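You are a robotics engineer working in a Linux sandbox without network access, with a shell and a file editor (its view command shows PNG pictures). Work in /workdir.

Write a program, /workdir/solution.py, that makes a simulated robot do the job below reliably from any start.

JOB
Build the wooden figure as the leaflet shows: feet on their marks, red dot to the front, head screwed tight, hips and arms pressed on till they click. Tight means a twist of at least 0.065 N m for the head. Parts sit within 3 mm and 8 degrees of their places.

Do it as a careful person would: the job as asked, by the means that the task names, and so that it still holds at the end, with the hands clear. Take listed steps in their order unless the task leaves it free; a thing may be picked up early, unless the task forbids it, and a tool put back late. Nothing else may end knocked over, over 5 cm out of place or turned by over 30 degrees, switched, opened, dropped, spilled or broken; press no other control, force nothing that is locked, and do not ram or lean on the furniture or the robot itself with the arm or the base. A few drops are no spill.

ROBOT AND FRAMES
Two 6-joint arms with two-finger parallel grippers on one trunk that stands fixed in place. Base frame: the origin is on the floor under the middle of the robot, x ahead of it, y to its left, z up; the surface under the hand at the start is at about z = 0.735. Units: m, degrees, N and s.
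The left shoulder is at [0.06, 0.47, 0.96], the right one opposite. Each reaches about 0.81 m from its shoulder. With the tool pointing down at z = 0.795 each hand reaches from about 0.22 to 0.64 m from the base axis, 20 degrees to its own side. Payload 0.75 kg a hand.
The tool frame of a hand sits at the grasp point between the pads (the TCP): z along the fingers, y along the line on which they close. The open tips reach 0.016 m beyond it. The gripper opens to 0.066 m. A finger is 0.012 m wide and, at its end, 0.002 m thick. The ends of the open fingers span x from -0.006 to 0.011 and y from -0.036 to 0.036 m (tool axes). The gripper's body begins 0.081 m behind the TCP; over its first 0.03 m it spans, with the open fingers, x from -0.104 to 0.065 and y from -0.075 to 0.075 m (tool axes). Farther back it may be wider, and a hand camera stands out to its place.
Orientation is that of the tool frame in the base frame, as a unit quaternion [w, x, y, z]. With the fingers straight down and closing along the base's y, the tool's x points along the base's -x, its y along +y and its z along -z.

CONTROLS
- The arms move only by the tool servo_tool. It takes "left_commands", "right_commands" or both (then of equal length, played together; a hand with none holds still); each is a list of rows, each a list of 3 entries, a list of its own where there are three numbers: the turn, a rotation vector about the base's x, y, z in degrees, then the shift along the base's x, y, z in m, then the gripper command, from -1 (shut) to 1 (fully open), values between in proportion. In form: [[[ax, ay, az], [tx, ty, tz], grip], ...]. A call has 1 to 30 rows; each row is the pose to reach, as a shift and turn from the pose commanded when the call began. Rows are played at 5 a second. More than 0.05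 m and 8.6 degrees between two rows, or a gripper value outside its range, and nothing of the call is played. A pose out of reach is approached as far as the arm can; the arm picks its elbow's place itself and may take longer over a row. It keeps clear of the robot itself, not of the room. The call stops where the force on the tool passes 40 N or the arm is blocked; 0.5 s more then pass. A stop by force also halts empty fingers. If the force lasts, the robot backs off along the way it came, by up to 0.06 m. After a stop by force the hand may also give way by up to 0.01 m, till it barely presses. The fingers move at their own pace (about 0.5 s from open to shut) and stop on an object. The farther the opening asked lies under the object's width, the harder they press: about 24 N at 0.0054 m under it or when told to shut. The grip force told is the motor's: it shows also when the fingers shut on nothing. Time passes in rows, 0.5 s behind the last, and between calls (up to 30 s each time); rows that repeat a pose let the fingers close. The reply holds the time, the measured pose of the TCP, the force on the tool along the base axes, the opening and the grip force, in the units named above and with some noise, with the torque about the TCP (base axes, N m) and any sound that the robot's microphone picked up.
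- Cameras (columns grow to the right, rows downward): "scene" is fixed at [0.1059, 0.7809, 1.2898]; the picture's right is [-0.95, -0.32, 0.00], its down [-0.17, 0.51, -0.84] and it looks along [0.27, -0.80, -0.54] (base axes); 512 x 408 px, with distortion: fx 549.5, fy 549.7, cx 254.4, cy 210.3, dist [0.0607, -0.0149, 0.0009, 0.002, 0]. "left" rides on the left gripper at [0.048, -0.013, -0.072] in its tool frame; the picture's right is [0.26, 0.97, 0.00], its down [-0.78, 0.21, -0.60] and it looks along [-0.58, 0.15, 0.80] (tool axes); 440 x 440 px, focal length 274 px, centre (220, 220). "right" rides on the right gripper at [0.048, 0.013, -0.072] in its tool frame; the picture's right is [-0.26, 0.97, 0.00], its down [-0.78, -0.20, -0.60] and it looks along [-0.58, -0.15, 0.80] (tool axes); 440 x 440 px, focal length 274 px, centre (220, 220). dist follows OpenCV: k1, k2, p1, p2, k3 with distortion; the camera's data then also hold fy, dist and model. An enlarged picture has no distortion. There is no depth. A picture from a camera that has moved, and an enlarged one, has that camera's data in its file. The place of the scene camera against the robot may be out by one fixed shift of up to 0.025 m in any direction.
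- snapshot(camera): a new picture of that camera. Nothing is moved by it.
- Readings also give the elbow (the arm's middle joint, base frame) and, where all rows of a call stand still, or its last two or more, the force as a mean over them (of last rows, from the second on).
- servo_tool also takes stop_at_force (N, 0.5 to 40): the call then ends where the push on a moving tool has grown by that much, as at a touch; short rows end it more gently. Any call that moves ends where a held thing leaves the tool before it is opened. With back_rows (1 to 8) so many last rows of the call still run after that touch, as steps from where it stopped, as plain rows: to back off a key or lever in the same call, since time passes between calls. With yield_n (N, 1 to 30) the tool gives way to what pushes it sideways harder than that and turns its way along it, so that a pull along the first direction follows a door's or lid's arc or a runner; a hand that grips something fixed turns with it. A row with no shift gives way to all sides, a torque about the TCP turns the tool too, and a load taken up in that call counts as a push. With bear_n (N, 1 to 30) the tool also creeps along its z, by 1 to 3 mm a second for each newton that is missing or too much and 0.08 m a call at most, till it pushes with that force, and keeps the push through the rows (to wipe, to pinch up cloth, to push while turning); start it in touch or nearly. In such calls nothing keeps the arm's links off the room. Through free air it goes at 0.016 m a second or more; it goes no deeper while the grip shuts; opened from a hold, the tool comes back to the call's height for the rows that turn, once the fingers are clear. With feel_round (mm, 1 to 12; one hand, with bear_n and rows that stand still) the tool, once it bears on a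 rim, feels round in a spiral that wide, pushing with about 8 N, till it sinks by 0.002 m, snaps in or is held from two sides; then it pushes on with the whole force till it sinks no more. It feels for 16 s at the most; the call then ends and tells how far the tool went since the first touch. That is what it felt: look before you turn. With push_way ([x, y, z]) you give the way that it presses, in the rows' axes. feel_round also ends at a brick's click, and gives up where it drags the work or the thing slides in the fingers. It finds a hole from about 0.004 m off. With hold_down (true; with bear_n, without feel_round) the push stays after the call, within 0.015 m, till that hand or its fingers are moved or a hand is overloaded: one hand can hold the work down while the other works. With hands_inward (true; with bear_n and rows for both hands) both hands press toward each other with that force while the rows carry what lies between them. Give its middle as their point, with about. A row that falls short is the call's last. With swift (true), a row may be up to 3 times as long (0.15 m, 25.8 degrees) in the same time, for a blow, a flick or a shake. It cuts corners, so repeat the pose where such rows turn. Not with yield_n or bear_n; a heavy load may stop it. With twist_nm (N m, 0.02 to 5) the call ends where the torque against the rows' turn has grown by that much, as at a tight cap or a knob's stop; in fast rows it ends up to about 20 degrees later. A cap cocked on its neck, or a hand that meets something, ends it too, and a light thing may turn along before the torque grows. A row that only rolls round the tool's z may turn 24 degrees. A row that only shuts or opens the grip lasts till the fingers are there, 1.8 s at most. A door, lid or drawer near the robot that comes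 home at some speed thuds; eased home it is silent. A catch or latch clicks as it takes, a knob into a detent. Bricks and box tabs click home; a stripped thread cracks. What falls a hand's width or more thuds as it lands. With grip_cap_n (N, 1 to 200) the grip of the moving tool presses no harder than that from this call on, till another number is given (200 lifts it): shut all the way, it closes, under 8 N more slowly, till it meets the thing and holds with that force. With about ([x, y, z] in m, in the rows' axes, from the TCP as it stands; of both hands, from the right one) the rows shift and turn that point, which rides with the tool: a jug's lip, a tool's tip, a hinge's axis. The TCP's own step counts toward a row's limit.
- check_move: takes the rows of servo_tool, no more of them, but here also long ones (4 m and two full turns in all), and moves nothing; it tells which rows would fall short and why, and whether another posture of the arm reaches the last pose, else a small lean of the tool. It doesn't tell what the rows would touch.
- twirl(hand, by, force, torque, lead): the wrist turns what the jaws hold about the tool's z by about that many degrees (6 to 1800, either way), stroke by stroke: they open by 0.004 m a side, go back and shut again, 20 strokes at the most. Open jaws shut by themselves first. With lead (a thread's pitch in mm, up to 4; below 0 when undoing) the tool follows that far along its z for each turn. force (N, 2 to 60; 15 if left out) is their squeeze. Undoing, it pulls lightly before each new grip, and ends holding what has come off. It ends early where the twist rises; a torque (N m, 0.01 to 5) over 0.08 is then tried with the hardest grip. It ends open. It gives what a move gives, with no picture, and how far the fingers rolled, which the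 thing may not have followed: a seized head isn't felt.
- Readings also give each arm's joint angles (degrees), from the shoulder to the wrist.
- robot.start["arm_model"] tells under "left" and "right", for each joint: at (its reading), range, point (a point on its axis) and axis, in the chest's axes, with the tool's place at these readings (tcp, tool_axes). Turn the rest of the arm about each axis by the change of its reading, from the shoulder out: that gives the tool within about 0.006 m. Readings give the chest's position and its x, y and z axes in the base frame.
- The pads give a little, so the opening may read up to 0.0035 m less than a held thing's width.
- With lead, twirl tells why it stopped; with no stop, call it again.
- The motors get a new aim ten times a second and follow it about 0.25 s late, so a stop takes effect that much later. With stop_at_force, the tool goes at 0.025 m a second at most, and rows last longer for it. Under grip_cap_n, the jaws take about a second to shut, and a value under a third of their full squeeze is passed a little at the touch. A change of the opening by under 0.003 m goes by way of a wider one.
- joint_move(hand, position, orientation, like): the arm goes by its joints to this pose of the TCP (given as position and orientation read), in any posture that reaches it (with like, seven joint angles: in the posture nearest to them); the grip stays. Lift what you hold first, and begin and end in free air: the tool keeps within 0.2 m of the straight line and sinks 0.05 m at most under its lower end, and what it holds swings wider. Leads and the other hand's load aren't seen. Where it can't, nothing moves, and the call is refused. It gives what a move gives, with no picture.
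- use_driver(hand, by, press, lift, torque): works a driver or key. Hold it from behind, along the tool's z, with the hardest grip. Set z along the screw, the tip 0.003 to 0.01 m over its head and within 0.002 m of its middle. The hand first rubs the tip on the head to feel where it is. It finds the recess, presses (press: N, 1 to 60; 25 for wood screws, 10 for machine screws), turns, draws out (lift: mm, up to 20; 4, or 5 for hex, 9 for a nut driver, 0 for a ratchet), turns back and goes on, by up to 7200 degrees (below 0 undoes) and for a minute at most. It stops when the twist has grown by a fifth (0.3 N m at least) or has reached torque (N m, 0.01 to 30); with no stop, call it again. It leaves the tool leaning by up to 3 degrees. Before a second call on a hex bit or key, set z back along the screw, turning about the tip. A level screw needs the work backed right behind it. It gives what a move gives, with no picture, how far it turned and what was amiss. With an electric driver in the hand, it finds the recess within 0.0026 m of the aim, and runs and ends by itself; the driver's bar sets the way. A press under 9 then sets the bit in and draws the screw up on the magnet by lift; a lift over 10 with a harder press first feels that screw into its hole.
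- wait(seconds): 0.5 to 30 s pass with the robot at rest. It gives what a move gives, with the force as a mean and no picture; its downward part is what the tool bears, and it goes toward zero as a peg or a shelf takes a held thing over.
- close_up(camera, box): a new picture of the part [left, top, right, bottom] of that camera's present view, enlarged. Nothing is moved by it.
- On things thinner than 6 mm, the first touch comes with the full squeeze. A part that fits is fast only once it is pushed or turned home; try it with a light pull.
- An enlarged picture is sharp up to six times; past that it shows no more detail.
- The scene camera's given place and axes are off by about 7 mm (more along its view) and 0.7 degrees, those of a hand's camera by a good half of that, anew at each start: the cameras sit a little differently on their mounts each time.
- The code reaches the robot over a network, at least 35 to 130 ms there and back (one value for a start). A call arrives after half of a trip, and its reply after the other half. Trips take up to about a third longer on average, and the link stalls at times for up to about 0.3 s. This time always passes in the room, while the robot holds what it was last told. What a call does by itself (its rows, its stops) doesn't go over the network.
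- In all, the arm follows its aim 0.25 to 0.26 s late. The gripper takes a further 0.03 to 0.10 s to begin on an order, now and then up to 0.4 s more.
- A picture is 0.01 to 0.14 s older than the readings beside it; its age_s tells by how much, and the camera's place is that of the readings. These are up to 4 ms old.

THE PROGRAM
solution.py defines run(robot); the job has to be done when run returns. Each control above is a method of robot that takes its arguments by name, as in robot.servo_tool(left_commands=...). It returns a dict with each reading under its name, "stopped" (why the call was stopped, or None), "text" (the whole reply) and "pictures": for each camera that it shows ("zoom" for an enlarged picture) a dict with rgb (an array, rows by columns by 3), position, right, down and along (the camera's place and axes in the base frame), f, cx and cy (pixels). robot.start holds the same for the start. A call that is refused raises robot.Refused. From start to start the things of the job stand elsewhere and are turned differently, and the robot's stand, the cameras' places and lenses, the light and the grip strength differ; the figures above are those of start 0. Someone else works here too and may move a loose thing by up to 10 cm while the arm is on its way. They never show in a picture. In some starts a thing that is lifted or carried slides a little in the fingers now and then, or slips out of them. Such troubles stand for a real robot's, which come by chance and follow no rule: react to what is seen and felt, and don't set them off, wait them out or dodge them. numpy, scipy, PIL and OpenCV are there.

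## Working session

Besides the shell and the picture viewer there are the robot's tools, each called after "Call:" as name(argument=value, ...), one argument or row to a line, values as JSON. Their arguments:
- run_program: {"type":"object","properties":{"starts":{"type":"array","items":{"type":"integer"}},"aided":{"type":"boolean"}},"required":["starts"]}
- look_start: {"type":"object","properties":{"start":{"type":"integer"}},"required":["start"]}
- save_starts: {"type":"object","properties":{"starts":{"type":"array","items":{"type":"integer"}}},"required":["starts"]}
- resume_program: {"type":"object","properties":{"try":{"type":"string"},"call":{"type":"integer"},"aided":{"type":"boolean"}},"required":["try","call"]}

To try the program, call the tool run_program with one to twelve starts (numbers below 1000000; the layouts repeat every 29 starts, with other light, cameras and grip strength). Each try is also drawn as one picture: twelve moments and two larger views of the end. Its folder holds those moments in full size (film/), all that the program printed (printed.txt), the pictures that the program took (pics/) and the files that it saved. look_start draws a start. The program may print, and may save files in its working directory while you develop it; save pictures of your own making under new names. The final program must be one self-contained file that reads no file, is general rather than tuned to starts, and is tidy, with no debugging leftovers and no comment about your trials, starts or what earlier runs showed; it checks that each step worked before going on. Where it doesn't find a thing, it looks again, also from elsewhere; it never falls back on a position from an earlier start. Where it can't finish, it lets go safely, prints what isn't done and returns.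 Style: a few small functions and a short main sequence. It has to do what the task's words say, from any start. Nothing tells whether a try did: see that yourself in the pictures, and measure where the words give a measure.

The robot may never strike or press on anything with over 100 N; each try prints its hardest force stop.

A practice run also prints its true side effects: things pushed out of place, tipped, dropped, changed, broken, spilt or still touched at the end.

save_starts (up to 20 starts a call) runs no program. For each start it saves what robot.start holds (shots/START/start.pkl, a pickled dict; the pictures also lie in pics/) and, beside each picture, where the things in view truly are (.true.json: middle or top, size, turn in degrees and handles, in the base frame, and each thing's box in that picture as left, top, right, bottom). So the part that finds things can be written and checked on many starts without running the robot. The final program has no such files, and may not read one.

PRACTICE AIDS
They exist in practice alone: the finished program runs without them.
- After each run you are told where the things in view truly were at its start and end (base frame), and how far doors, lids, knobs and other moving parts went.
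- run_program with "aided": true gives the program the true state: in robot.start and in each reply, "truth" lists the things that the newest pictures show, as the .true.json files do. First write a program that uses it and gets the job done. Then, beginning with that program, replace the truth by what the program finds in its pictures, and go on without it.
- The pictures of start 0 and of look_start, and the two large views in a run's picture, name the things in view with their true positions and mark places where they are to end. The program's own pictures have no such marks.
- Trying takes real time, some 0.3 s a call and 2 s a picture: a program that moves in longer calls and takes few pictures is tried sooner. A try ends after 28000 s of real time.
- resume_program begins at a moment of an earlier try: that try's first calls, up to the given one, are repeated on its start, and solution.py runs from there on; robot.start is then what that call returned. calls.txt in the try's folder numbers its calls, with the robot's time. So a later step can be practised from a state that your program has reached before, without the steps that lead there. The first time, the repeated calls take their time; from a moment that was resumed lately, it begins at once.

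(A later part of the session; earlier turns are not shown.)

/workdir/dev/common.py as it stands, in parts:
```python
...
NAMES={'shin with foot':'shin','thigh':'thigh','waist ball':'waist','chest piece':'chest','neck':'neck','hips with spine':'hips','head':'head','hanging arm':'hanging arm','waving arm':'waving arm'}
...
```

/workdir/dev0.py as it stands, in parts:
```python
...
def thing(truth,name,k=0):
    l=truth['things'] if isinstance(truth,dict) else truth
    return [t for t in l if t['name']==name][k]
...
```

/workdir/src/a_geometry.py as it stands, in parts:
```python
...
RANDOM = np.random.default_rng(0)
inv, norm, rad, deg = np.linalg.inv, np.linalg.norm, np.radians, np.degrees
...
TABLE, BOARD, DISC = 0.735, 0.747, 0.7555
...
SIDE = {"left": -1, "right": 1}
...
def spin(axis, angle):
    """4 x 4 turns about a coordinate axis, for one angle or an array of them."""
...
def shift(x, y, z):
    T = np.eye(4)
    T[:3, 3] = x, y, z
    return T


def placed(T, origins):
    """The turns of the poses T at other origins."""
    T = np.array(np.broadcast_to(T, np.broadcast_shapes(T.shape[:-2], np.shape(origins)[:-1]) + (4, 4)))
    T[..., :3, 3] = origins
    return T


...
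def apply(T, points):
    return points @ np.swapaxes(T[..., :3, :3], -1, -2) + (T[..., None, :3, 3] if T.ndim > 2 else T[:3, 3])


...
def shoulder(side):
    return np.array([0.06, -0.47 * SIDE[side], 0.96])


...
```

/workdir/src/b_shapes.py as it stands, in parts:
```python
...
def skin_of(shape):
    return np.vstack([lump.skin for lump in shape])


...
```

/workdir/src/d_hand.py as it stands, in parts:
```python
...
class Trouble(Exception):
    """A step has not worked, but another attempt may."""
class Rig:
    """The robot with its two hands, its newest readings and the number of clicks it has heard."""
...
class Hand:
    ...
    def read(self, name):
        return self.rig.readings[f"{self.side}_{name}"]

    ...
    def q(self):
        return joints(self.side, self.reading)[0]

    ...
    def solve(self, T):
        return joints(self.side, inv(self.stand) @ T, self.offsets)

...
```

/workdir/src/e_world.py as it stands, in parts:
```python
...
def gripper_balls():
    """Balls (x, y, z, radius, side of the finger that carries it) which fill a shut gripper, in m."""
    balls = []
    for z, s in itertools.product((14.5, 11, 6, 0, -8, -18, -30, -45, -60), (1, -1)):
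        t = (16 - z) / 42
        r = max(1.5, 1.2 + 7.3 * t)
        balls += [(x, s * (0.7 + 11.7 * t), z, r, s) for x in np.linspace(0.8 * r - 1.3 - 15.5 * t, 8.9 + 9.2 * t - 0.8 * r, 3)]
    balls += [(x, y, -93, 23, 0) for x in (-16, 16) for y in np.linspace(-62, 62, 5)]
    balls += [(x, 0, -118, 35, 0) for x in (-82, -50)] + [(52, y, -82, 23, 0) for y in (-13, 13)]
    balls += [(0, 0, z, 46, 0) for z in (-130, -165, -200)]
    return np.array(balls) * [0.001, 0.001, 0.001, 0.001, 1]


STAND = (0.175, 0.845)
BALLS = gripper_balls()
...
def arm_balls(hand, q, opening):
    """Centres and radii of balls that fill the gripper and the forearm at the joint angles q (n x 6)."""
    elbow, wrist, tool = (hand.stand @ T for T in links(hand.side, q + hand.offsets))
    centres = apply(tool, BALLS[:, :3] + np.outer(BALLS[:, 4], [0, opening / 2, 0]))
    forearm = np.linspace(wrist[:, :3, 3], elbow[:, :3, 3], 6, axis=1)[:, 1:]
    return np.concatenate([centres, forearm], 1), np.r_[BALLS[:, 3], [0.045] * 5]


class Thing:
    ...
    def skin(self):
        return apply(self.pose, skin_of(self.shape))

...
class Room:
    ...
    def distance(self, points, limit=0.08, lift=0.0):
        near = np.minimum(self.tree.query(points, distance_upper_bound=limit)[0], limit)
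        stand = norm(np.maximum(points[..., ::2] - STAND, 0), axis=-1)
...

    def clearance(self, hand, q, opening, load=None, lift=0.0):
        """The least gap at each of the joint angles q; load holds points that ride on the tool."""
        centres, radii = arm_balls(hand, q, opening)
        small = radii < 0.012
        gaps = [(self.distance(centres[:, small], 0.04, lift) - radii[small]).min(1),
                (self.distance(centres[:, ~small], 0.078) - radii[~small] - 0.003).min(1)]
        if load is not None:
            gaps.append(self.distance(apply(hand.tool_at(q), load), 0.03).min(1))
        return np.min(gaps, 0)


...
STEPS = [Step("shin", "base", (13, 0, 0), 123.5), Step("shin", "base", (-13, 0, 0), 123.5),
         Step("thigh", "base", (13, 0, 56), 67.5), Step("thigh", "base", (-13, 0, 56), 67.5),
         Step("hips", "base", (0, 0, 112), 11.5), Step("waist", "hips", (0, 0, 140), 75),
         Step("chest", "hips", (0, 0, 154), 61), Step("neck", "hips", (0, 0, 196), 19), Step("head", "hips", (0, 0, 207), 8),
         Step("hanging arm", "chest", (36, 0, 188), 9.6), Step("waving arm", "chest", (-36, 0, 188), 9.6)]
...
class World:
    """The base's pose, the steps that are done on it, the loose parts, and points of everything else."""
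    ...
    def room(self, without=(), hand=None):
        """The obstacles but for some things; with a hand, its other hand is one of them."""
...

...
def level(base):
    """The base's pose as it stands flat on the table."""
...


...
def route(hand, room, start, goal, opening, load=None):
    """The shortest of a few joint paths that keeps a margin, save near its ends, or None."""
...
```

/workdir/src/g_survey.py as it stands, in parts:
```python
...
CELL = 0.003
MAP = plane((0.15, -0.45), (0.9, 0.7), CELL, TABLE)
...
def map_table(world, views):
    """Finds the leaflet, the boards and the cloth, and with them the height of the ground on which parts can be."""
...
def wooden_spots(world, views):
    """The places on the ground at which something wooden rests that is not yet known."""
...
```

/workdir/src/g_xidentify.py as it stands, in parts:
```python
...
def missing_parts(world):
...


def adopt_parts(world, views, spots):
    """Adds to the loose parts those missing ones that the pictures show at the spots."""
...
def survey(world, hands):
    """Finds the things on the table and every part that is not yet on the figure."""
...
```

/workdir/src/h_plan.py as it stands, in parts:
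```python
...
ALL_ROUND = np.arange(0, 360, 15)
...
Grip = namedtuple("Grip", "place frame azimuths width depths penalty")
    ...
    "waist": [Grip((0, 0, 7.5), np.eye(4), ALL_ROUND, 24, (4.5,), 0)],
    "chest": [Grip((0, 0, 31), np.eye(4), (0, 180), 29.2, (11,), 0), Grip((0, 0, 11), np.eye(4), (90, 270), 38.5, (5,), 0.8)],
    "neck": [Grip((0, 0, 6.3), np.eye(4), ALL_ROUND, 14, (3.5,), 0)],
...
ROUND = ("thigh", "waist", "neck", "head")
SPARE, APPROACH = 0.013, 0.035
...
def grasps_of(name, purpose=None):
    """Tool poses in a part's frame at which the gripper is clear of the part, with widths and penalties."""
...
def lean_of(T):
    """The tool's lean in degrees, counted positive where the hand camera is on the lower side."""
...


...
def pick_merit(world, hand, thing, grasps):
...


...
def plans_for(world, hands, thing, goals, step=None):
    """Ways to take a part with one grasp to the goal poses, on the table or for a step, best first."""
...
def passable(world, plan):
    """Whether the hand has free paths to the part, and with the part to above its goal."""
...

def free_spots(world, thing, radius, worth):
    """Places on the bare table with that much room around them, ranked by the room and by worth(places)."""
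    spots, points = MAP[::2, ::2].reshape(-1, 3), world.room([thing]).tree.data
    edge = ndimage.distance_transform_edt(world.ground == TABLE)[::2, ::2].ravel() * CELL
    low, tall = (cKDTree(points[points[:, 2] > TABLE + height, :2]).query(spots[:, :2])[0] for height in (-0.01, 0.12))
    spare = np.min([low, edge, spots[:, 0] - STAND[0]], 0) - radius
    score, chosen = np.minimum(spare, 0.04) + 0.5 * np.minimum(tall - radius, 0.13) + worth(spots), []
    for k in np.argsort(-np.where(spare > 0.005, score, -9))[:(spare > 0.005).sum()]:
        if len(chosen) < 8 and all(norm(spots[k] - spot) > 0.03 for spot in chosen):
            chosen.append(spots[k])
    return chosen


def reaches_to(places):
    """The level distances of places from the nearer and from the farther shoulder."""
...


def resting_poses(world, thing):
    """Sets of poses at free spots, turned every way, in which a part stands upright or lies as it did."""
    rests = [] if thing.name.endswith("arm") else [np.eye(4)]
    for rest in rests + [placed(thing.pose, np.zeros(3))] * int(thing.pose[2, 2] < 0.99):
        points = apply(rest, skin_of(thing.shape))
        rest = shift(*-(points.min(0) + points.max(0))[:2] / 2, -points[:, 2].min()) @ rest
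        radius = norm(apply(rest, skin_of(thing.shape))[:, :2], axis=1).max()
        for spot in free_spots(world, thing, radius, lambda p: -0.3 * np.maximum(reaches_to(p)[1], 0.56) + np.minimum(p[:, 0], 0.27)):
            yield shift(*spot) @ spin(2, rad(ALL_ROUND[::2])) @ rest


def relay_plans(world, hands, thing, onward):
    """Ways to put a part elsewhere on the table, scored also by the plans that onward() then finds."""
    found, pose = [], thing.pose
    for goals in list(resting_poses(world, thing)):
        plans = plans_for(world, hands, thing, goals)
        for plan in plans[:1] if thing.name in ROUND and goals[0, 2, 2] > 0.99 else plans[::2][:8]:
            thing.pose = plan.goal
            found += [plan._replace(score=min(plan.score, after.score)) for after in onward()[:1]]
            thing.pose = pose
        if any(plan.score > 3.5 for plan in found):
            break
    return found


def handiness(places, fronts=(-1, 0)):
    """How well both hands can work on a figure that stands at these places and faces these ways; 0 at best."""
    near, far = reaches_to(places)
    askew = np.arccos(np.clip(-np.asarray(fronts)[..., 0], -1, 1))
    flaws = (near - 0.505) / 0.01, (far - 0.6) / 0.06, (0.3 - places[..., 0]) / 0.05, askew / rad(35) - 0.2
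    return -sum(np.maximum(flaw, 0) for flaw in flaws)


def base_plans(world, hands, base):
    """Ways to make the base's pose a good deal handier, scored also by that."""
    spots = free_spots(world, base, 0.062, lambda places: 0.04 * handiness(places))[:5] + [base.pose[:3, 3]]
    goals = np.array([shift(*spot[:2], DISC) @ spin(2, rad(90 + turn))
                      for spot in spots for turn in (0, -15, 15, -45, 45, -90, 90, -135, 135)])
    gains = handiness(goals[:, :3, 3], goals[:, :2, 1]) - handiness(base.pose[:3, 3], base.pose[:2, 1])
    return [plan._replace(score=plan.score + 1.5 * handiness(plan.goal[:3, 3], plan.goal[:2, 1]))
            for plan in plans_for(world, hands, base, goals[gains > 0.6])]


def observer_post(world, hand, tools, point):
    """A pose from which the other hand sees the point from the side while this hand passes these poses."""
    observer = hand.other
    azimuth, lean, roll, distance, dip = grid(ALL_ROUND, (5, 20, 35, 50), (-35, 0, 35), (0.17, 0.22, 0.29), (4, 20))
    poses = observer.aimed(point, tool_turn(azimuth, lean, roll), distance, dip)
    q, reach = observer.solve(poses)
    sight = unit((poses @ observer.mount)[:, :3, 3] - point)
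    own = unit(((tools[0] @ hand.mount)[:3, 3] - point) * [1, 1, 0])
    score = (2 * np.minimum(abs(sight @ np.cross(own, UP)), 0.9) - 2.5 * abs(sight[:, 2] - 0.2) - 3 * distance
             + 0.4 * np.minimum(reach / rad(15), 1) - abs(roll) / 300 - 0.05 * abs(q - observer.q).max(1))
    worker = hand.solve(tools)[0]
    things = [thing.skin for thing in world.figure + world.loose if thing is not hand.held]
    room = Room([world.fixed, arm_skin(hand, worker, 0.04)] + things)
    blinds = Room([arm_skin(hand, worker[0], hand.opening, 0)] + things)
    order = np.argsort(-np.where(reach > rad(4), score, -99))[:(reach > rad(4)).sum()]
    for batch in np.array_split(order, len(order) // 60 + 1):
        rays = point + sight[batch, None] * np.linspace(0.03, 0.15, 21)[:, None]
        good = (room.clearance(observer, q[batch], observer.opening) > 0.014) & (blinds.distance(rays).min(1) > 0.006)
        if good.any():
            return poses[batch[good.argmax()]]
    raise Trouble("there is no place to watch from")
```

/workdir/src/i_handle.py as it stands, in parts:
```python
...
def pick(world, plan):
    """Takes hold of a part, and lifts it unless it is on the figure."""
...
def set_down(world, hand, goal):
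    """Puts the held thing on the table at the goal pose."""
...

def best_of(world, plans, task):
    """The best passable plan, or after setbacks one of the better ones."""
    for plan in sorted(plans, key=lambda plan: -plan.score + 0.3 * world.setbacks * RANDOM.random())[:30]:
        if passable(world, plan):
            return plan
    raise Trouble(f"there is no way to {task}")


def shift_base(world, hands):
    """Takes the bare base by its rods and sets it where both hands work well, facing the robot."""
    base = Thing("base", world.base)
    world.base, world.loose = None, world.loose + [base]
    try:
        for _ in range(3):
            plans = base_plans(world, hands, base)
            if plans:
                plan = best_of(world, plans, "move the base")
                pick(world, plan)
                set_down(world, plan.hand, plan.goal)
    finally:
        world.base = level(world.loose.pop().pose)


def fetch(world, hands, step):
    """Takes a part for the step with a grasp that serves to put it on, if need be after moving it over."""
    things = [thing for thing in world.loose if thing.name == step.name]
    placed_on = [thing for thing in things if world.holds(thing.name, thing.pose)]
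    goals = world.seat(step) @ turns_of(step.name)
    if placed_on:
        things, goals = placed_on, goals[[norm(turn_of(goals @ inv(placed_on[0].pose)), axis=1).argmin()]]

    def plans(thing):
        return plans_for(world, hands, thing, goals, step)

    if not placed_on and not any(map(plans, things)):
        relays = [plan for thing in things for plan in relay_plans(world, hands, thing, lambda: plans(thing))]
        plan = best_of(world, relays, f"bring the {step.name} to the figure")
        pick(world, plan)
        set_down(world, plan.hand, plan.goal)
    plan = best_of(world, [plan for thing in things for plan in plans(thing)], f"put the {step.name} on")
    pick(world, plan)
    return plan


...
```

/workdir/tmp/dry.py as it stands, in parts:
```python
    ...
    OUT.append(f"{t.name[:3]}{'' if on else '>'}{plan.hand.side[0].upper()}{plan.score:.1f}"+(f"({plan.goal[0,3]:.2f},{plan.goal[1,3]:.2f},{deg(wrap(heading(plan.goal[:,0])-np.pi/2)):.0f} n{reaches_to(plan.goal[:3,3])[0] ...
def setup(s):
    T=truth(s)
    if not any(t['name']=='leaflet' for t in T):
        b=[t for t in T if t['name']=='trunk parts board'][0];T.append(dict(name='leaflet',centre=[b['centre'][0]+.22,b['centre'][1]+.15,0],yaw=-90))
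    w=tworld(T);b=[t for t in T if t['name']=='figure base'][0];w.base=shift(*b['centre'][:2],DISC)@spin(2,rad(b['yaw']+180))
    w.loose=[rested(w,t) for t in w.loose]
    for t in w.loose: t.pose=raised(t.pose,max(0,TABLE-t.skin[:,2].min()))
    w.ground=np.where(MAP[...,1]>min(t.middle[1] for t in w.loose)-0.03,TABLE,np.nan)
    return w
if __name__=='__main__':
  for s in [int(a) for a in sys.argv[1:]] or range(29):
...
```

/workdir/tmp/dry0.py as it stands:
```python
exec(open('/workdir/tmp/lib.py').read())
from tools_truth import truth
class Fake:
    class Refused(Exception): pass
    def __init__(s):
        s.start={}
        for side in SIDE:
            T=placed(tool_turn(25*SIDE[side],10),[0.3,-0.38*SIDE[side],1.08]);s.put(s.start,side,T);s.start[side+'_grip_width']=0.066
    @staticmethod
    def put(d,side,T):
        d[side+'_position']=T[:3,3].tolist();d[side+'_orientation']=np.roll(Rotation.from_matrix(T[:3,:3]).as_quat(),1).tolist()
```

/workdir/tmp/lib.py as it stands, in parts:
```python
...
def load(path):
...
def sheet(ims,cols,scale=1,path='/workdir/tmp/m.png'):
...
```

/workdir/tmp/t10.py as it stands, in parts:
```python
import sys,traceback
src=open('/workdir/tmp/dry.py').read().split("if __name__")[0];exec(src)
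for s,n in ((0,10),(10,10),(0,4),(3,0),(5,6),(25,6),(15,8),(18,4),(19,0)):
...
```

View /workdir/tmp/m.png

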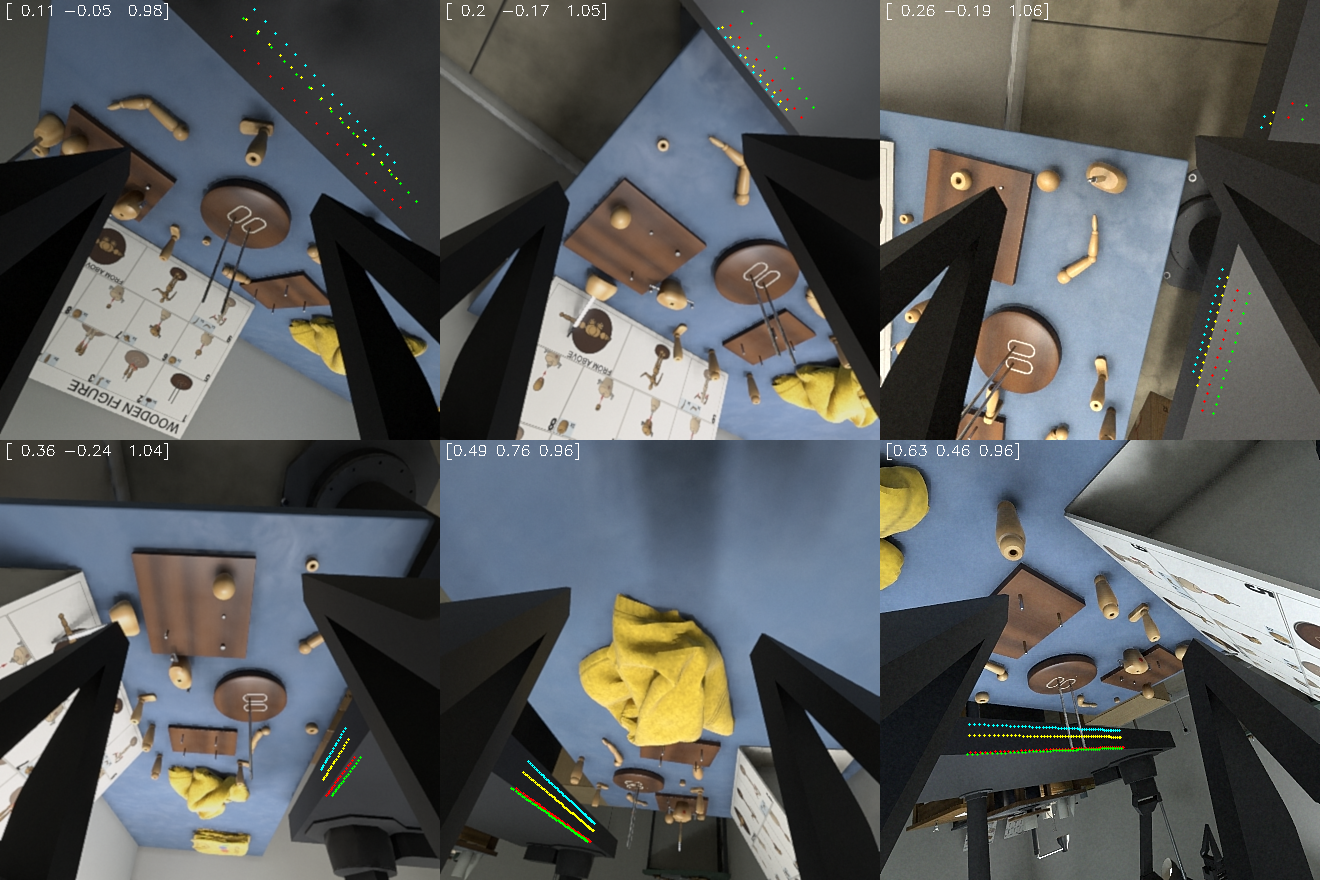

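```bash
cd /workdir; python3 - <<'EOF'
def sub(path,a,b,n=1):
    s=open(path).read();assert s.count(a)>=1,(path,a);open(path,'w').write(s.replace(a,b) if n==0 else s.replace(a,b,n))
sub('src/e_world.py','''    balls += [(x, y, -93, 23, 0) for x in (-16, 16) for y in np.linspace(-62, 62, 5)]
    balls += [(x, 0, -118, 35, 0) for x in (-82, -50)] + [(52, y, -82, 23, 0) for y in (-13, 13)]
''','''    balls += [(x, y, -94, 14, 0) for x in (-18, 18) for y in np.linspace(-65, 65, 8)]
    balls += [(0, y, -112, 30, 0) for y in (-48, -20, 20, 48)]
    balls += [(x, 0, -119, 34, 0) for x in (-80, -50)] + [(50, y, -84, 19, 0) for y in (-13, 13)]
''')
sub('src/e_world.py','STAND = (0.175, 0.845)','STAND = (0.177, 0.826)')
sub('src/e_world.py','small = radii < 0.012','small = radii < 0.0125')
sub('src/h_plan.py','''Grip((0, 0, 11), np.eye(4), (90, 270), 38.5, (5,), 0.8)],''','''Grip((0, 0, 11), np.eye(4), (90, 270), 38.5, (5,), 0.8),
              Grip((0, 0, 21), spin(0, np.pi / 2), (0,), 42, (6,), 1), Grip((0, 0, 21), spin(0, -np.pi / 2), (0,), 42, (6,), 1),
              Grip((0, 0, 21), spin(0, np.pi / 2), (180,), 42, (6,), 1), Grip((0, 0, 21), spin(0, -np.pi / 2), (180,), 42, (6,), 1)],''')
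sub('src/h_plan.py','if len(chosen) < 8 and all(norm(spots[k] - spot) > 0.03 for spot in chosen):','if len(chosen) < 14 and all(norm(spots[k] - spot) > 0.035 for spot in chosen):')
s=open('src/h_plan.py').read()
i,j=s.index('def resting_poses'),s.index('def handiness')
s=s[:i]+'''def resting_poses(world, thing):
    """Sets of poses at free spots, turned every way, in which a part stands upright or lies as it did."""
    rests = [np.eye(4)] * (not thing.name.endswith("arm")) + [placed(thing.pose, np.zeros(3))] * int(thing.pose[2, 2] < 0.99)
    sets = []
    for rest in rests:
        points = apply(rest, skin_of(thing.shape))
        middle = np.r_[(points.min(0) + points.max(0))[:2] / 2, points[:, 2].min()]
        spots = free_spots(world, thing, norm((points - middle)[:, :2], axis=1).max(),
                           lambda places: np.minimum(places[:, 0], 0.27) - 0.5 * np.maximum(reaches_to(places)[1], 0.56))
        sets += [(k, shift(*spot) @ spin(2, rad(ALL_ROUND[::2])) @ shift(*-middle) @ rest) for k, spot in enumerate(spots)]
    return [poses for _, poses in sorted(sets, key=lambda item: item[0])]


def relay_plans(world, hands, thing, onward):
    """Ways to put a part elsewhere on the table, scored also by the plans that onward(part) then finds."""
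    found, pose = [], thing.pose
    for count, goals in enumerate(resting_poses(world, thing)):
        scores = {}
        for plan in plans_for(world, hands, thing, goals):
            key = 0 if thing.name in ROUND and goals[0, 2, 2] > 0.99 else plan.goal.tobytes()
            if key not in scores:
                thing.pose = plan.goal
                scores[key], thing.pose = max((after.score for after in onward(thing)), default=-np.inf), pose
            found += [plan._replace(score=min(plan.score, scores[key]))] * int(scores[key] > -np.inf)
        if any(plan.score > 4 - 0.25 * count for plan in found):
            break
    return found


'''+s[j:]
s=s.replace('''        if good.any():
            return poses[batch[good.argmax()]]
''','''        for k in batch[good][:3]:
            if route(observer, world.room([hand.held], observer), observer.q, q[k], observer.opening) is not None:
                return poses[k]
''')
open('src/h_plan.py','w').write(s)
sub('src/i_handle.py','relay_plans(world, hands, thing, lambda: plans(thing))','relay_plans(world, hands, thing, plans)')
sub('src/i_handle.py','''    if not placed_on and not any(map(plans, things)):
        relays = [plan for thing in things for plan in relay_plans(world, hands, thing, plans)]
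        plan = best_of(world, relays, f"bring the {step.name} to the figure")
        pick(world, plan)
        set_down(world, plan.hand, plan.goal)
    plan = best_of(world, [plan for thing in things for plan in plans(thing)], f"put the {step.name} on")
    pick(world, plan)
    return plan
''','''    for _ in range(3):
        direct = best_of(world, [plan for thing in things for plan in plans(thing)])
        if direct:
            pick(world, direct)
            return direct
        relay = best_of(world, [plan for thing in things if not placed_on for plan in relay_plans(world, hands, thing, plans)])
        if not relay:
            break
        pick(world, relay)
        set_down(world, relay.hand, relay.goal)
    raise Trouble(f"there is no way to bring the {step.name} to the figure")
''')
s=open('src/i_handle.py').read()
i,j=s.index('def best_of'),s.index('def shift_base')
s=s[:i]+s[j:]
s=s.replace('''            plans = base_plans(world, hands, base)
            if plans:
                plan = best_of(world, plans, "move the base")
''','''            if plan := best_of(world, base_plans(world, hands, base)):
''')
open('src/i_handle.py','w').write(s)
sub('src/h_plan.py','def free_spots','''def best_of(world, plans):
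    """The best passable plan, or after setbacks one of the better ones; None if there is none."""
    plans = sorted(plans, key=lambda plan: 0.3 * world.setbacks * RANDOM.random() - plan.score)
    return next((plan for plan in plans[:25] if passable(world, plan)), None)


def free_spots''')
sub('tmp/dry.py','''def setup(s):
''','''def setup(s):
    import os
    if os.path.exists(f'/workdir/tmp/worlds/{s}.pkl'):
        w=World();w.base,w.fixed,w.ground,L=pickle.load(open(f'/workdir/tmp/worlds/{s}.pkl','rb'));w.loose=[Thing(*a) for a in L];return w
''')
EOF
mkdir -p tmp/worlds; cat > tmp/t8.py <<'EOF'
exec(open('/workdir/tmp/lib.py').read())
import time
for s in [int(a) for a in sys.argv[1:]]:
    path=f'runs/020_start{s}/survey.pkl';V,truth=load(path);w=World();w.base=pickle.load(open(path,'rb'))[2]
    wide=[v for v in V if v.f<280];close=[v for v in V if v.f>=280];t=time.time();o=[];hit=set();n=[]
    parts=[t for t in truth if t['name'] in NAMES];C=np.array([t['centre'] for t in parts])[:,:2]
    for k in (11,30,30):
        if missing_parts(w): map_table(w,wide[:k]);S=wooden_spots(w,wide[:k]);adopt_parts(w,close,S);n.append((len(S),len(w.loose)))
    for g in w.loose:
        d=norm(C-g.middle[:2],axis=1);j=d.argmin();ok=d[j]<.02 and NAMES[parts[j]['name']]==g.name;tl=deg(np.arccos(g.pose[2,2]))
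        if ok: hit.add(j)
        if not ok or abs(tl-parts[j]['tilt'])>1.5: o.append(f"{g.name[:3]}{'' if ok else '!!!!'} {tl:.0f}/{parts[j]['tilt']}")
    print(s,'%.0fs'%(time.time()-t),n,', '.join(sorted(o)),'MISS',[parts[j]['name'] for j in range(len(parts)) if j not in hit],flush=True)
    map_table(w,wide);pickle.dump((w.base,w.fixed,w.ground,[(t.name,t.pose) for t in w.loose]),open(f'tmp/worlds/{s}.pkl','wb'))
EOF
(python3 tmp/t8.py 0 4 5 18 & python3 tmp/t8.py 1 6 13 21; wait)
(python3 tmp/dry.py 0 4 5 18 1 6 10 > tmp/d0.txt 2>&1 & python3 tmp/dry.py 13 21 3 15 19 25 12 > tmp/d1.txt 2>&1; wait); sort -n tmp/d0.txt tmp/d1.txt | sed -E 's/ (shi|thi|hip|wai|che|nec|hea|han|wav)[LR][345]\.[0-9]//g'
```

```text
0 18s [(11, 11)]  MISS []
1 37s [(13, 9), (5, 11)]  MISS []
4 19s [(12, 11)]  MISS []
5 31s [(13, 10), (4, 10), (4, 10)] che 85/81 MISS ['waving arm']
6 41s [(13, 10), (5, 11)] wav 78/89 MISS []
18 26s [(12, 10), (1, 11)] nec 10/0 MISS []
13 20s [(12, 11)]  MISS []
21 20s [(11, 11)]  MISS []
0 28s n0.434 bas>L4.5(0.29,0.08,0 n0.451) hipR2.9 hea>R4.6
1 26s n0.488 hea>R4.6 han>L2.9 hanL2.9
3 48s n0.447 bas>L4.7(0.30,0.08,0 n0.460) shi>L1.8 - hea>R4.4
4 43s n0.590 bas>L-2.9(0.30,0.39,0 n0.253) shi>L3.5 hip>R4.5 necL1.8 hea>R4.8 !!head: the hips cannot be held ['screw_on']!! !!hanging arm: there is no way to bring the hanging arm to the figure []!! wavL2.2
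5 22s n0.423 !!chest: there is no way to bring the chest to the figure []!! necR2.5 hea>R4.8 hanL2.6 -
6 52s n0.507 bas>L4.6(0.35,0.06,0 n0.505) shi>L2.3 shiR2.3 hea>R4.8 hanL2.9
10 31s n0.404 bas>L3.5(0.30,0.13,0 n0.415) hea>R4.6
12 32s n0.499 hip>R2.7 hipL2.8 che>R3.0 hea>R4.8
13 33s n0.626 bas>L-1.0(0.38,0.28,0 n0.369) hip>R4.0 hea>R4.8 !!head: the hips cannot be held ['screw_on']!! hanL2.1 wavL2.9
15 38s n0.579 bas>L4.7(0.31,0.04,0 n0.497) shi>L4.6 hea>R3.8 hanL2.8
18 27s n0.566 bas>L0.5(0.43,0.11,0 n0.519) !!hips: there is no way to bring the hips to the figure []!! hea>R4.8
19 73s n0.559 bas>R4.7(0.34,-0.05,0 n0.503) shi>L3.8 !!shin: there is no way to bring the shin to the figure []!!
21 17s n0.625 bas>L0.2(0.43,0.10,0 n0.523) hipR2.7 necR2.2 hea>R4.8 han>L2.8 hanL2.8
25 32s n0.534 bas>L4.7(0.34,0.05,0 n0.504) !!chest: there is no way to bring the chest to the figure []!! hea>R4.7 han>L3.0
```

```bash
cd /workdir; cat > tmp/maps.py <<'EOF'
import sys
exec(open('/workdir/tmp/dry.py').read().split("if __name__")[0])
def draw(w,label):
    k=3;im=np.zeros(MAP.shape[:2]+(3,),np.uint8);im[w.ground==TABLE]=(70,100,150);im[w.ground==BOARD]=(110,70,40);im=cv2.resize(im,None,fx=k,fy=k,interpolation=cv2.INTER_NEAREST)
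    px=lambda p:np.rint((p[...,1::-1]-MAP[0,0,1::-1])/CELL*k).astype(int)
    for P,c in [(w.fixed[w.fixed[:,2]>.75],(200,200,200))]+[(t.skin,(240,190,110)) for t in w.loose]+[(t.skin,(200,60,60)) for t in w.figure]:
        u=px(P);ok=(u>=0).all(1)&(u<im.shape[1::-1]).all(1);im[u[ok,1],u[ok,0]]=c
    for s in SIDE:
        for r,c in ((.525,(0,255,0)),(.66,(255,255,0))): cv2.circle(im,tuple(px(shoulder(s))),int(r/CELL*k),c,1)
    im=im[:600,80:950][::-1,::-1].copy();cv2.putText(im,label,(5,25),0,.9,(255,255,255),2);return im
if __name__=='__main__': sheet([draw(setup(int(s)),s) for s in sys.argv[1:]],2,0.8)
EOF
python3 tmp/maps.py 4 13 21 18
```

```text
(no output)
```

View /workdir/tmp/m.png

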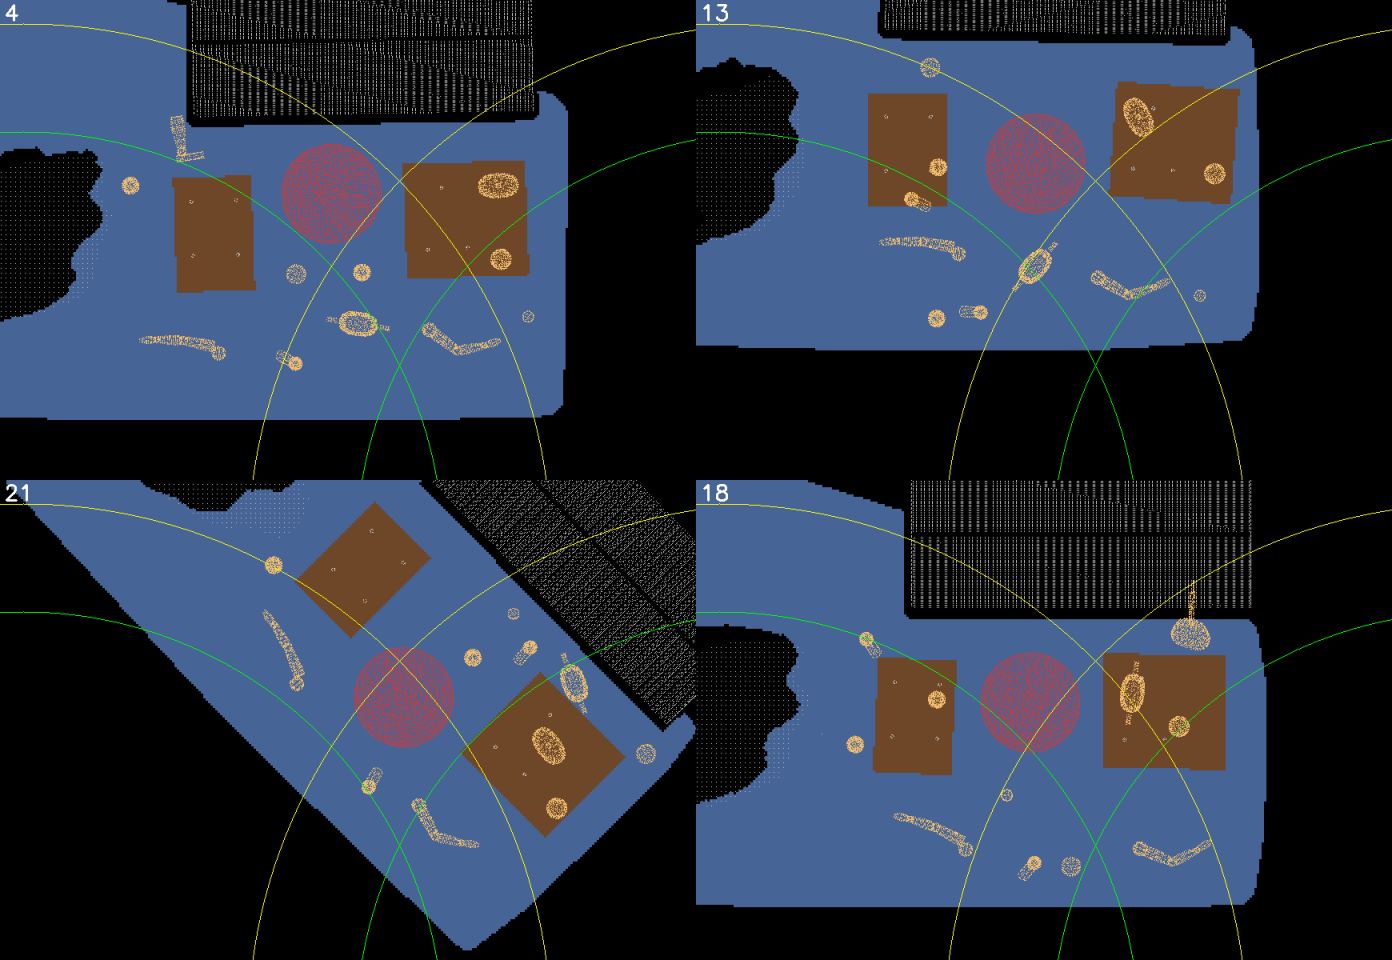

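```bash
cd /workdir; python3 - <<'EOF'
def sub(path,a,b,n=1):
    s=open(path).read();assert s.count(a)>=1,(path,a);open(path,'w').write(s.replace(a,b) if n==0 else s.replace(a,b,n))
sub('src/h_plan.py','def free_spots(world, thing, radius, worth):','def free_spots(world, without, radius, worth):')
sub('src/h_plan.py','world.room([thing]).tree.data\n    edge','world.room(without).tree.data\n    edge')
sub('src/h_plan.py','free_spots(world, thing, norm(','free_spots(world, [thing], norm(')
s=open('src/h_plan.py').read()
i,j=s.index('def base_plans'),s.index('def observer_post')
s=s[:i]+'''def in_the_way(things, places):
    """For each thing, whether it would be in the way of the base at each of the places."""
    return np.array([cKDTree(thing.skin[:, :2]).query(places[..., :2])[0] < 0.071 for thing in things])


def base_site(world, base):
    """The handiest place for the base at which few parts are in the way; its present place if that is nearly as good."""
    def worth(places):
        return handiness(places) - 0.5 * in_the_way([thing for thing in world.loose if thing is not base], places).sum(0)

    spots = free_spots(world, world.loose, 0.062, lambda places: 0.1 * worth(places))
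    return spots[0] if spots and worth(spots[0]) > handiness(base.pose[:3, 3]) + 0.5 else base.pose[:3, 3]


def base_plans(world, hands, base, site):
    """Ways to bring the base to the site and to turn it to face the robot, or at least more nearly so."""
    goals = shift(*site[:2], DISC) @ spin(2, rad(90 + np.array([0, -15, 15, -45, 45, -90, 90, -135, 135, 180])))
    gains = handiness(goals[:, :3, 3], goals[:, :2, 1]) - handiness(base.pose[:3, 3], base.pose[:2, 1])
    return [plan._replace(score=plan.score + 1.5 * handiness(site, plan.goal[:2, 1]))
            for plan in plans_for(world, hands, base, goals[gains > 0.5])]


'''+s[j:]
open('src/h_plan.py','w').write(s)
s=open('src/i_handle.py').read()
i,j=s.index('def shift_base'),s.index('def fetch')
s=s[:i]+'''def move_over(world, plans):
    """Carries out the best of the plans to put a thing elsewhere on the table; tells whether there was one."""
    plan = best_of(world, plans)
    if plan:
        pick(world, plan)
        set_down(world, plan.hand, plan.goal)
    return plan is not None


def shift_base(world, hands):
    """Takes the bare base by its rods and sets it where both hands work well, facing the robot."""
    base, parts, ground = Thing("base", world.base), world.loose, world.ground
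    world.base, world.loose = None, parts + [base]
    try:
        site = base_site(world, base)
        if norm(site - base.pose[:3, 3]) > 0:
            world.ground = np.where(norm((MAP - site)[..., :2], axis=2) < 0.095, np.nan, ground)
            for part in itertools.compress(parts, in_the_way(parts, site)):
                move_over(world, relay_plans(world, hands, part, lambda thing: plans_for(world, hands, thing, thing.pose[None])))
        for _ in range(3):
            if not move_over(world, base_plans(world, hands, base, site)):
                break
    finally:
        world.base, world.loose, world.ground = level(base.pose), parts, ground


'''+s[j:]
s=s.replace('''        relay = best_of(world, [plan for thing in things if not placed_on for plan in relay_plans(world, hands, thing, plans)])
        if not relay:
            break
        pick(world, relay)
        set_down(world, relay.hand, relay.goal)
''','''        if placed_on or not move_over(world, [plan for thing in things for plan in relay_plans(world, hands, thing, plans)]):
            break
''')
open('src/i_handle.py','w').write(s)
EOF
(python3 tmp/dry.py 4 18 > tmp/d0.txt 2>&1 & python3 tmp/dry.py 13 21 > tmp/d1.txt 2>&1; wait); sort -n tmp/d0.txt tmp/d1.txt | sed -E 's/ (shi|thi|hip|wai|che|nec|hea|han|wav)[LR][345]\.[0-9]//g'
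cat > tmp/t10.py <<'EOF'
import sys,traceback
src=open('/workdir/tmp/dry.py').read().split("if __name__")[0];exec(src)
for s,n in eval(sys.argv[1]):
    rig=Rig(Fake());H=rig.hands;w=setup(s);shift_base(w,H);step=STEPS[n]
    w.done=STEPS[:n];w.loose=[t for t in w.loose if t.name in [x.name for x in STEPS[n:]]]
    for t in [t for t in w.loose if t.name==step.name]:
        g=grasps_of(t.name);print(s,t.name,t.middle,'z',t.pose[:3,2],'x',t.pose[:3,0],'base',w.base[:2,3],'spots',len(list(resting_poses(w,t))))
        room=w.room()
        for h in H:
            p=pick_merit(w,h,t,g);ok=p>-np.inf
            T=t.pose@g.tool;qq,reach=h.solve(T);k=np.flatnonzero((reach>0)&(abs(lean_of(T))<80));c=np.array([room.clearance(h,qq[[j]],g.width[j]+SPARE,lift=.004)[0] for j in k])
            print('   ',h.side,'pick',ok.sum(),p.max().round(2),'reach',len(k))
            for j in np.argsort(-c)[:3]:
                C,R=arm_balls(h,qq[[k[j]]],g.width[k[j]]+SPARE);d=room.distance(C[0])-R;b=d.argmin()
                print('       c %.1f lean %.0f w %.0f reach %.0f ball'%(c[j]*1e3,lean_of(T[k[j]]),g.width[k[j]]*1e3,deg(reach[k[j]])),BALLS[min(b,len(BALLS)-1),:4]*1e3,'at',C[0,b].round(3),'near',room.tree.data[room.tree.query(C[0,b])[1]].round(3))
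        for goals in resting_poses(w,t)[:4]:
            P=plans_for(w,H,t,goals);print('    goals',goals[0,:3,3],goals[0,2,2].round(2),len(P),[passable(w,p) for p in P[:3]])
EOF
python3 tmp/t10.py "((5,6),(25,6),(18,4),(19,0))"
```

```text
    shift_base(w,H)
    ~~~~~~~~~~^^^^^
  File "/workdir/tmp/dry.py", line 41, in <module>
  File "<string>", line 1485, in passable
  File "<string>", line 1491, in <genexpr>
  File "<string>", line 1491, in best_of
  File "<string>", line 1653, in move_over
  File "<string>", line 1669, in shift_base
  File "<string>", line 765, in frames_of
  File "<string>", line 802, in seat
  File "<string>", line 810, in holds
Traceback (most recent call last):
ValueError: matmul: Input operand 0 does not have enough dimensions (has 0, gufunc core with signature (n?,k),(k,m?)->(n?,m?) requires 1)
4 35s n0.590 che>R4.7 bas>L4.7(0.32,0.04,0 n0.503) shi>L3.2 hea>R4.7 hanL2.7
18 21s n0.566 wav>L4.6 bas>L4.7(0.30,-0.07,0 n0.465) !!hips: there is no way to bring the hips to the figure []!!
5 chest [0.51 0.03 0.75] z [ 1.   -0.02  0.09] x [ 0.02  1.   -0.  ] base [0.3 0.1] spots 28
    left pick 3 0.67 reach 31
       c 5.1 lean 15 w 38 reach 5 ball [-0.65 -1.12 14.5   1.5 ] at [0.51 0.   0.75] near [0.51 0.01 0.75]
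       c 5.0 lean -15 w 38 reach 6 ball [ 8.03 -1.12 14.5   1.5 ] at [0.51 0.06 0.75] near [0.51 0.05 0.75]
       c 2.7 lean 25 w 38 reach 10 ball [-0.65 -1.12 14.5   1.5 ] at [0.51 0.   0.75] near [0.51 0.01 0.75]
    right pick 0 -inf reach 18
       c -2.7 lean 30 w 42 reach 2 ball [ 18. -65. -94.  14.] at [ 0.57 -0.04  0.84] near [ 0.58 -0.04  0.83]
       c -2.7 lean 30 w 42 reach 2 ball [ 18. -65. -94.  14.] at [ 0.57 -0.04  0.84] near [ 0.58 -0.04  0.83]
       c -3.8 lean -30 w 42 reach 3 ball [-18.  65. -94.  14.] at [ 0.57 -0.04  0.83] near [ 0.58 -0.04  0.83]
    goals [ 0.26 -0.08  0.73] 1.0 0 []
    goals [ 0.24 -0.08  0.75] 0.09 6 [True, True, True]
    goals [ 0.26 -0.04  0.73] 1.0 0 []
    goals [ 0.24 -0.04  0.75] 0.09 7 [True, True, True]
25 chest [ 0.53 -0.07  0.77] z [0. 0. 1.] x [-0.81  0.59  0.  ] base [0.32 0.04] spots 14
    left pick 1 0.61 reach 8
       c 7.0 lean -40 w 29 reach 4 ball [ 8.34  2.09 11.    2.07] at [ 0.52 -0.09  0.78] near [ 0.52 -0.09  0.78]
       c 6.9 lean 40 w 29 reach 3 ball [-1.49 -2.09 11.    2.07] at [ 0.52 -0.09  0.78] near [ 0.52 -0.09  0.78]
       c -2.3 lean 50 w 29 reach 7 ball [   0.    0. -200.   46.] at [0.37 0.06 0.94] near [0.33 0.04 0.94]
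    right pick 0 -inf reach 3
       c -21.3 lean 70 w 38 reach 9 ball [ 50.  13. -84.  19.] at [ 0.45 -0.15  0.75] near [ 0.45 -0.15  0.75]
       c -32.7 lean -60 w 38 reach 19 ball [ -80.    0. -119.   34.] at [ 0.43 -0.2   0.75] near [ 0.44 -0.19  0.75]
       c -47.8 lean -70 w 38 reach 16 ball [ -80.    0. -119.   34.] at [ 0.44 -0.19  0.72] near [ 0.44 -0.19  0.73]
    goals [0.49 0.02 0.73] 1.0 3 [True, True, True]
    goals [0.46 0.01 0.73] 1.0 2 [True, True]
    goals [0.49 0.05 0.73] 1.0 4 [True, True, True]
    goals [0.46 0.05 0.73] 1.0 2 [True, True]
18 hips [ 0.58 -0.12  0.78] z [ 0.73 -0.03  0.68] x [-0.29 -0.92  0.27] base [ 0.3  -0.07] spots 28
    left pick 0 -inf reach 0
    right pick 0 -inf reach 53
       c -0.9 lean 56 w 5 reach 2 ball [-2.64  3.49  6.    2.94] at [ 0.6  -0.11  0.8 ] near [ 0.61 -0.11  0.8 ]
       c -2.2 lean 66 w 5 reach 3 ball [ 3.43  2.09 11.    2.07] at [ 0.6  -0.11  0.79] near [ 0.6  -0.11  0.79]
       c -2.7 lean -47 w 5 reach 3 ball [ -80.    0. -119.   34.] at [ 0.44 -0.07  0.81] near [ 0.45 -0.04  0.78]
    goals [0.27 0.1  0.73] 1.0 0 []
    goals [0.41 0.07 0.75] 0.68 0 []
    goals [0.42 0.05 0.73] 1.0 0 []
    goals [0.24 0.1  0.75] 0.68 0 []
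19 shin [0.45 0.06 0.75] z [-0.79  0.62  0.03] x [-0.62 -0.79  0.  ] base [ 0.33 -0.07] spots 28
    left pick 12 1.89 reach 314
       c 6.6 lean 2 w 17 reach 13 ball [-0.65  1.12 14.5   1.5 ] at [0.45 0.08 0.74] near [0.44 0.07 0.74]
       c 6.6 lean -12 w 17 reach 1 ball [-0.65  1.12 14.5   1.5 ] at [0.45 0.08 0.74] near [0.44 0.07 0.74]
       c 6.6 lean 12 w 17 reach 3 ball [ 8.03  1.12 14.5   1.5 ] at [0.43 0.06 0.74] near [0.43 0.06 0.74]
    right pick 0 -inf reach 111
       c -3.2 lean 30 w 17 reach 11 ball [-0.65 -1.12 14.5   1.5 ] at [0.43 0.06 0.73] near [0.43 0.06 0.74]
       c -3.7 lean -32 w 17 reach 11 ball [-0.65 -1.12 14.5   1.5 ] at [0.43 0.06 0.73] near [0.43 0.06 0.74]
       c -3.8 lean 32 w 17 reach 11 ball [ 8.03  1.12 14.5   1.5 ] at [0.43 0.06 0.73] near [0.43 0.06 0.74]
    goals [0.27 0.04 0.73] 1.0 7 [True, True, True]
    goals [0.29 0.03 0.74] 0.03 12 [True, True, True]
    goals [0.24 0.06 0.73] 1.0 9 [True, True, True]
    goals [0.26 0.06 0.74] 0.03 14 [True, True, True]
19 shin [0.38 0.07 0.75] z [-0.66  0.75  0.03] x [-0.75 -0.66  0.  ] base [ 0.33 -0.07] spots 28
    left pick 6 2.12 reach 356
       c 6.6 lean 2 w 17 reach 24 ball [-0.65  1.12 14.5   1.5 ] at [0.38 0.09 0.74] near [0.38 0.09 0.74]
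       c 6.6 lean -12 w 17 reach 16 ball [-0.65  1.12 14.5   1.5 ] at [0.38 0.09 0.74] near [0.38 0.09 0.74]
       c 6.6 lean -22 w 17 reach 7 ball [-0.65  1.12 14.5   1.5 ] at [0.38 0.09 0.74] near [0.38 0.09 0.74]
    right pick 0 -inf reach 125
       c 0.4 lean 15 w 17 reach 7 ball [-0.65 -1.12 14.5   1.5 ] at [0.36 0.07 0.74] near [0.36 0.08 0.74]
       c 0.3 lean 15 w 17 reach 6 ball [ 8.03  1.12 14.5   1.5 ] at [0.36 0.07 0.74] near [0.37 0.07 0.74]
       c -0.1 lean 17 w 17 reach 1 ball [ 8.03 -1.12 14.5   1.5 ] at [0.35 0.08 0.74] near [0.36 0.08 0.74]
    goals [0.27 0.04 0.73] 1.0 0 []
    goals [0.29 0.03 0.74] 0.03 12 [True, True, True]
    goals [0.24 0.06 0.73] 1.0 0 []
    goals [0.26 0.05 0.74] 0.03 14 [True, True, True]
```

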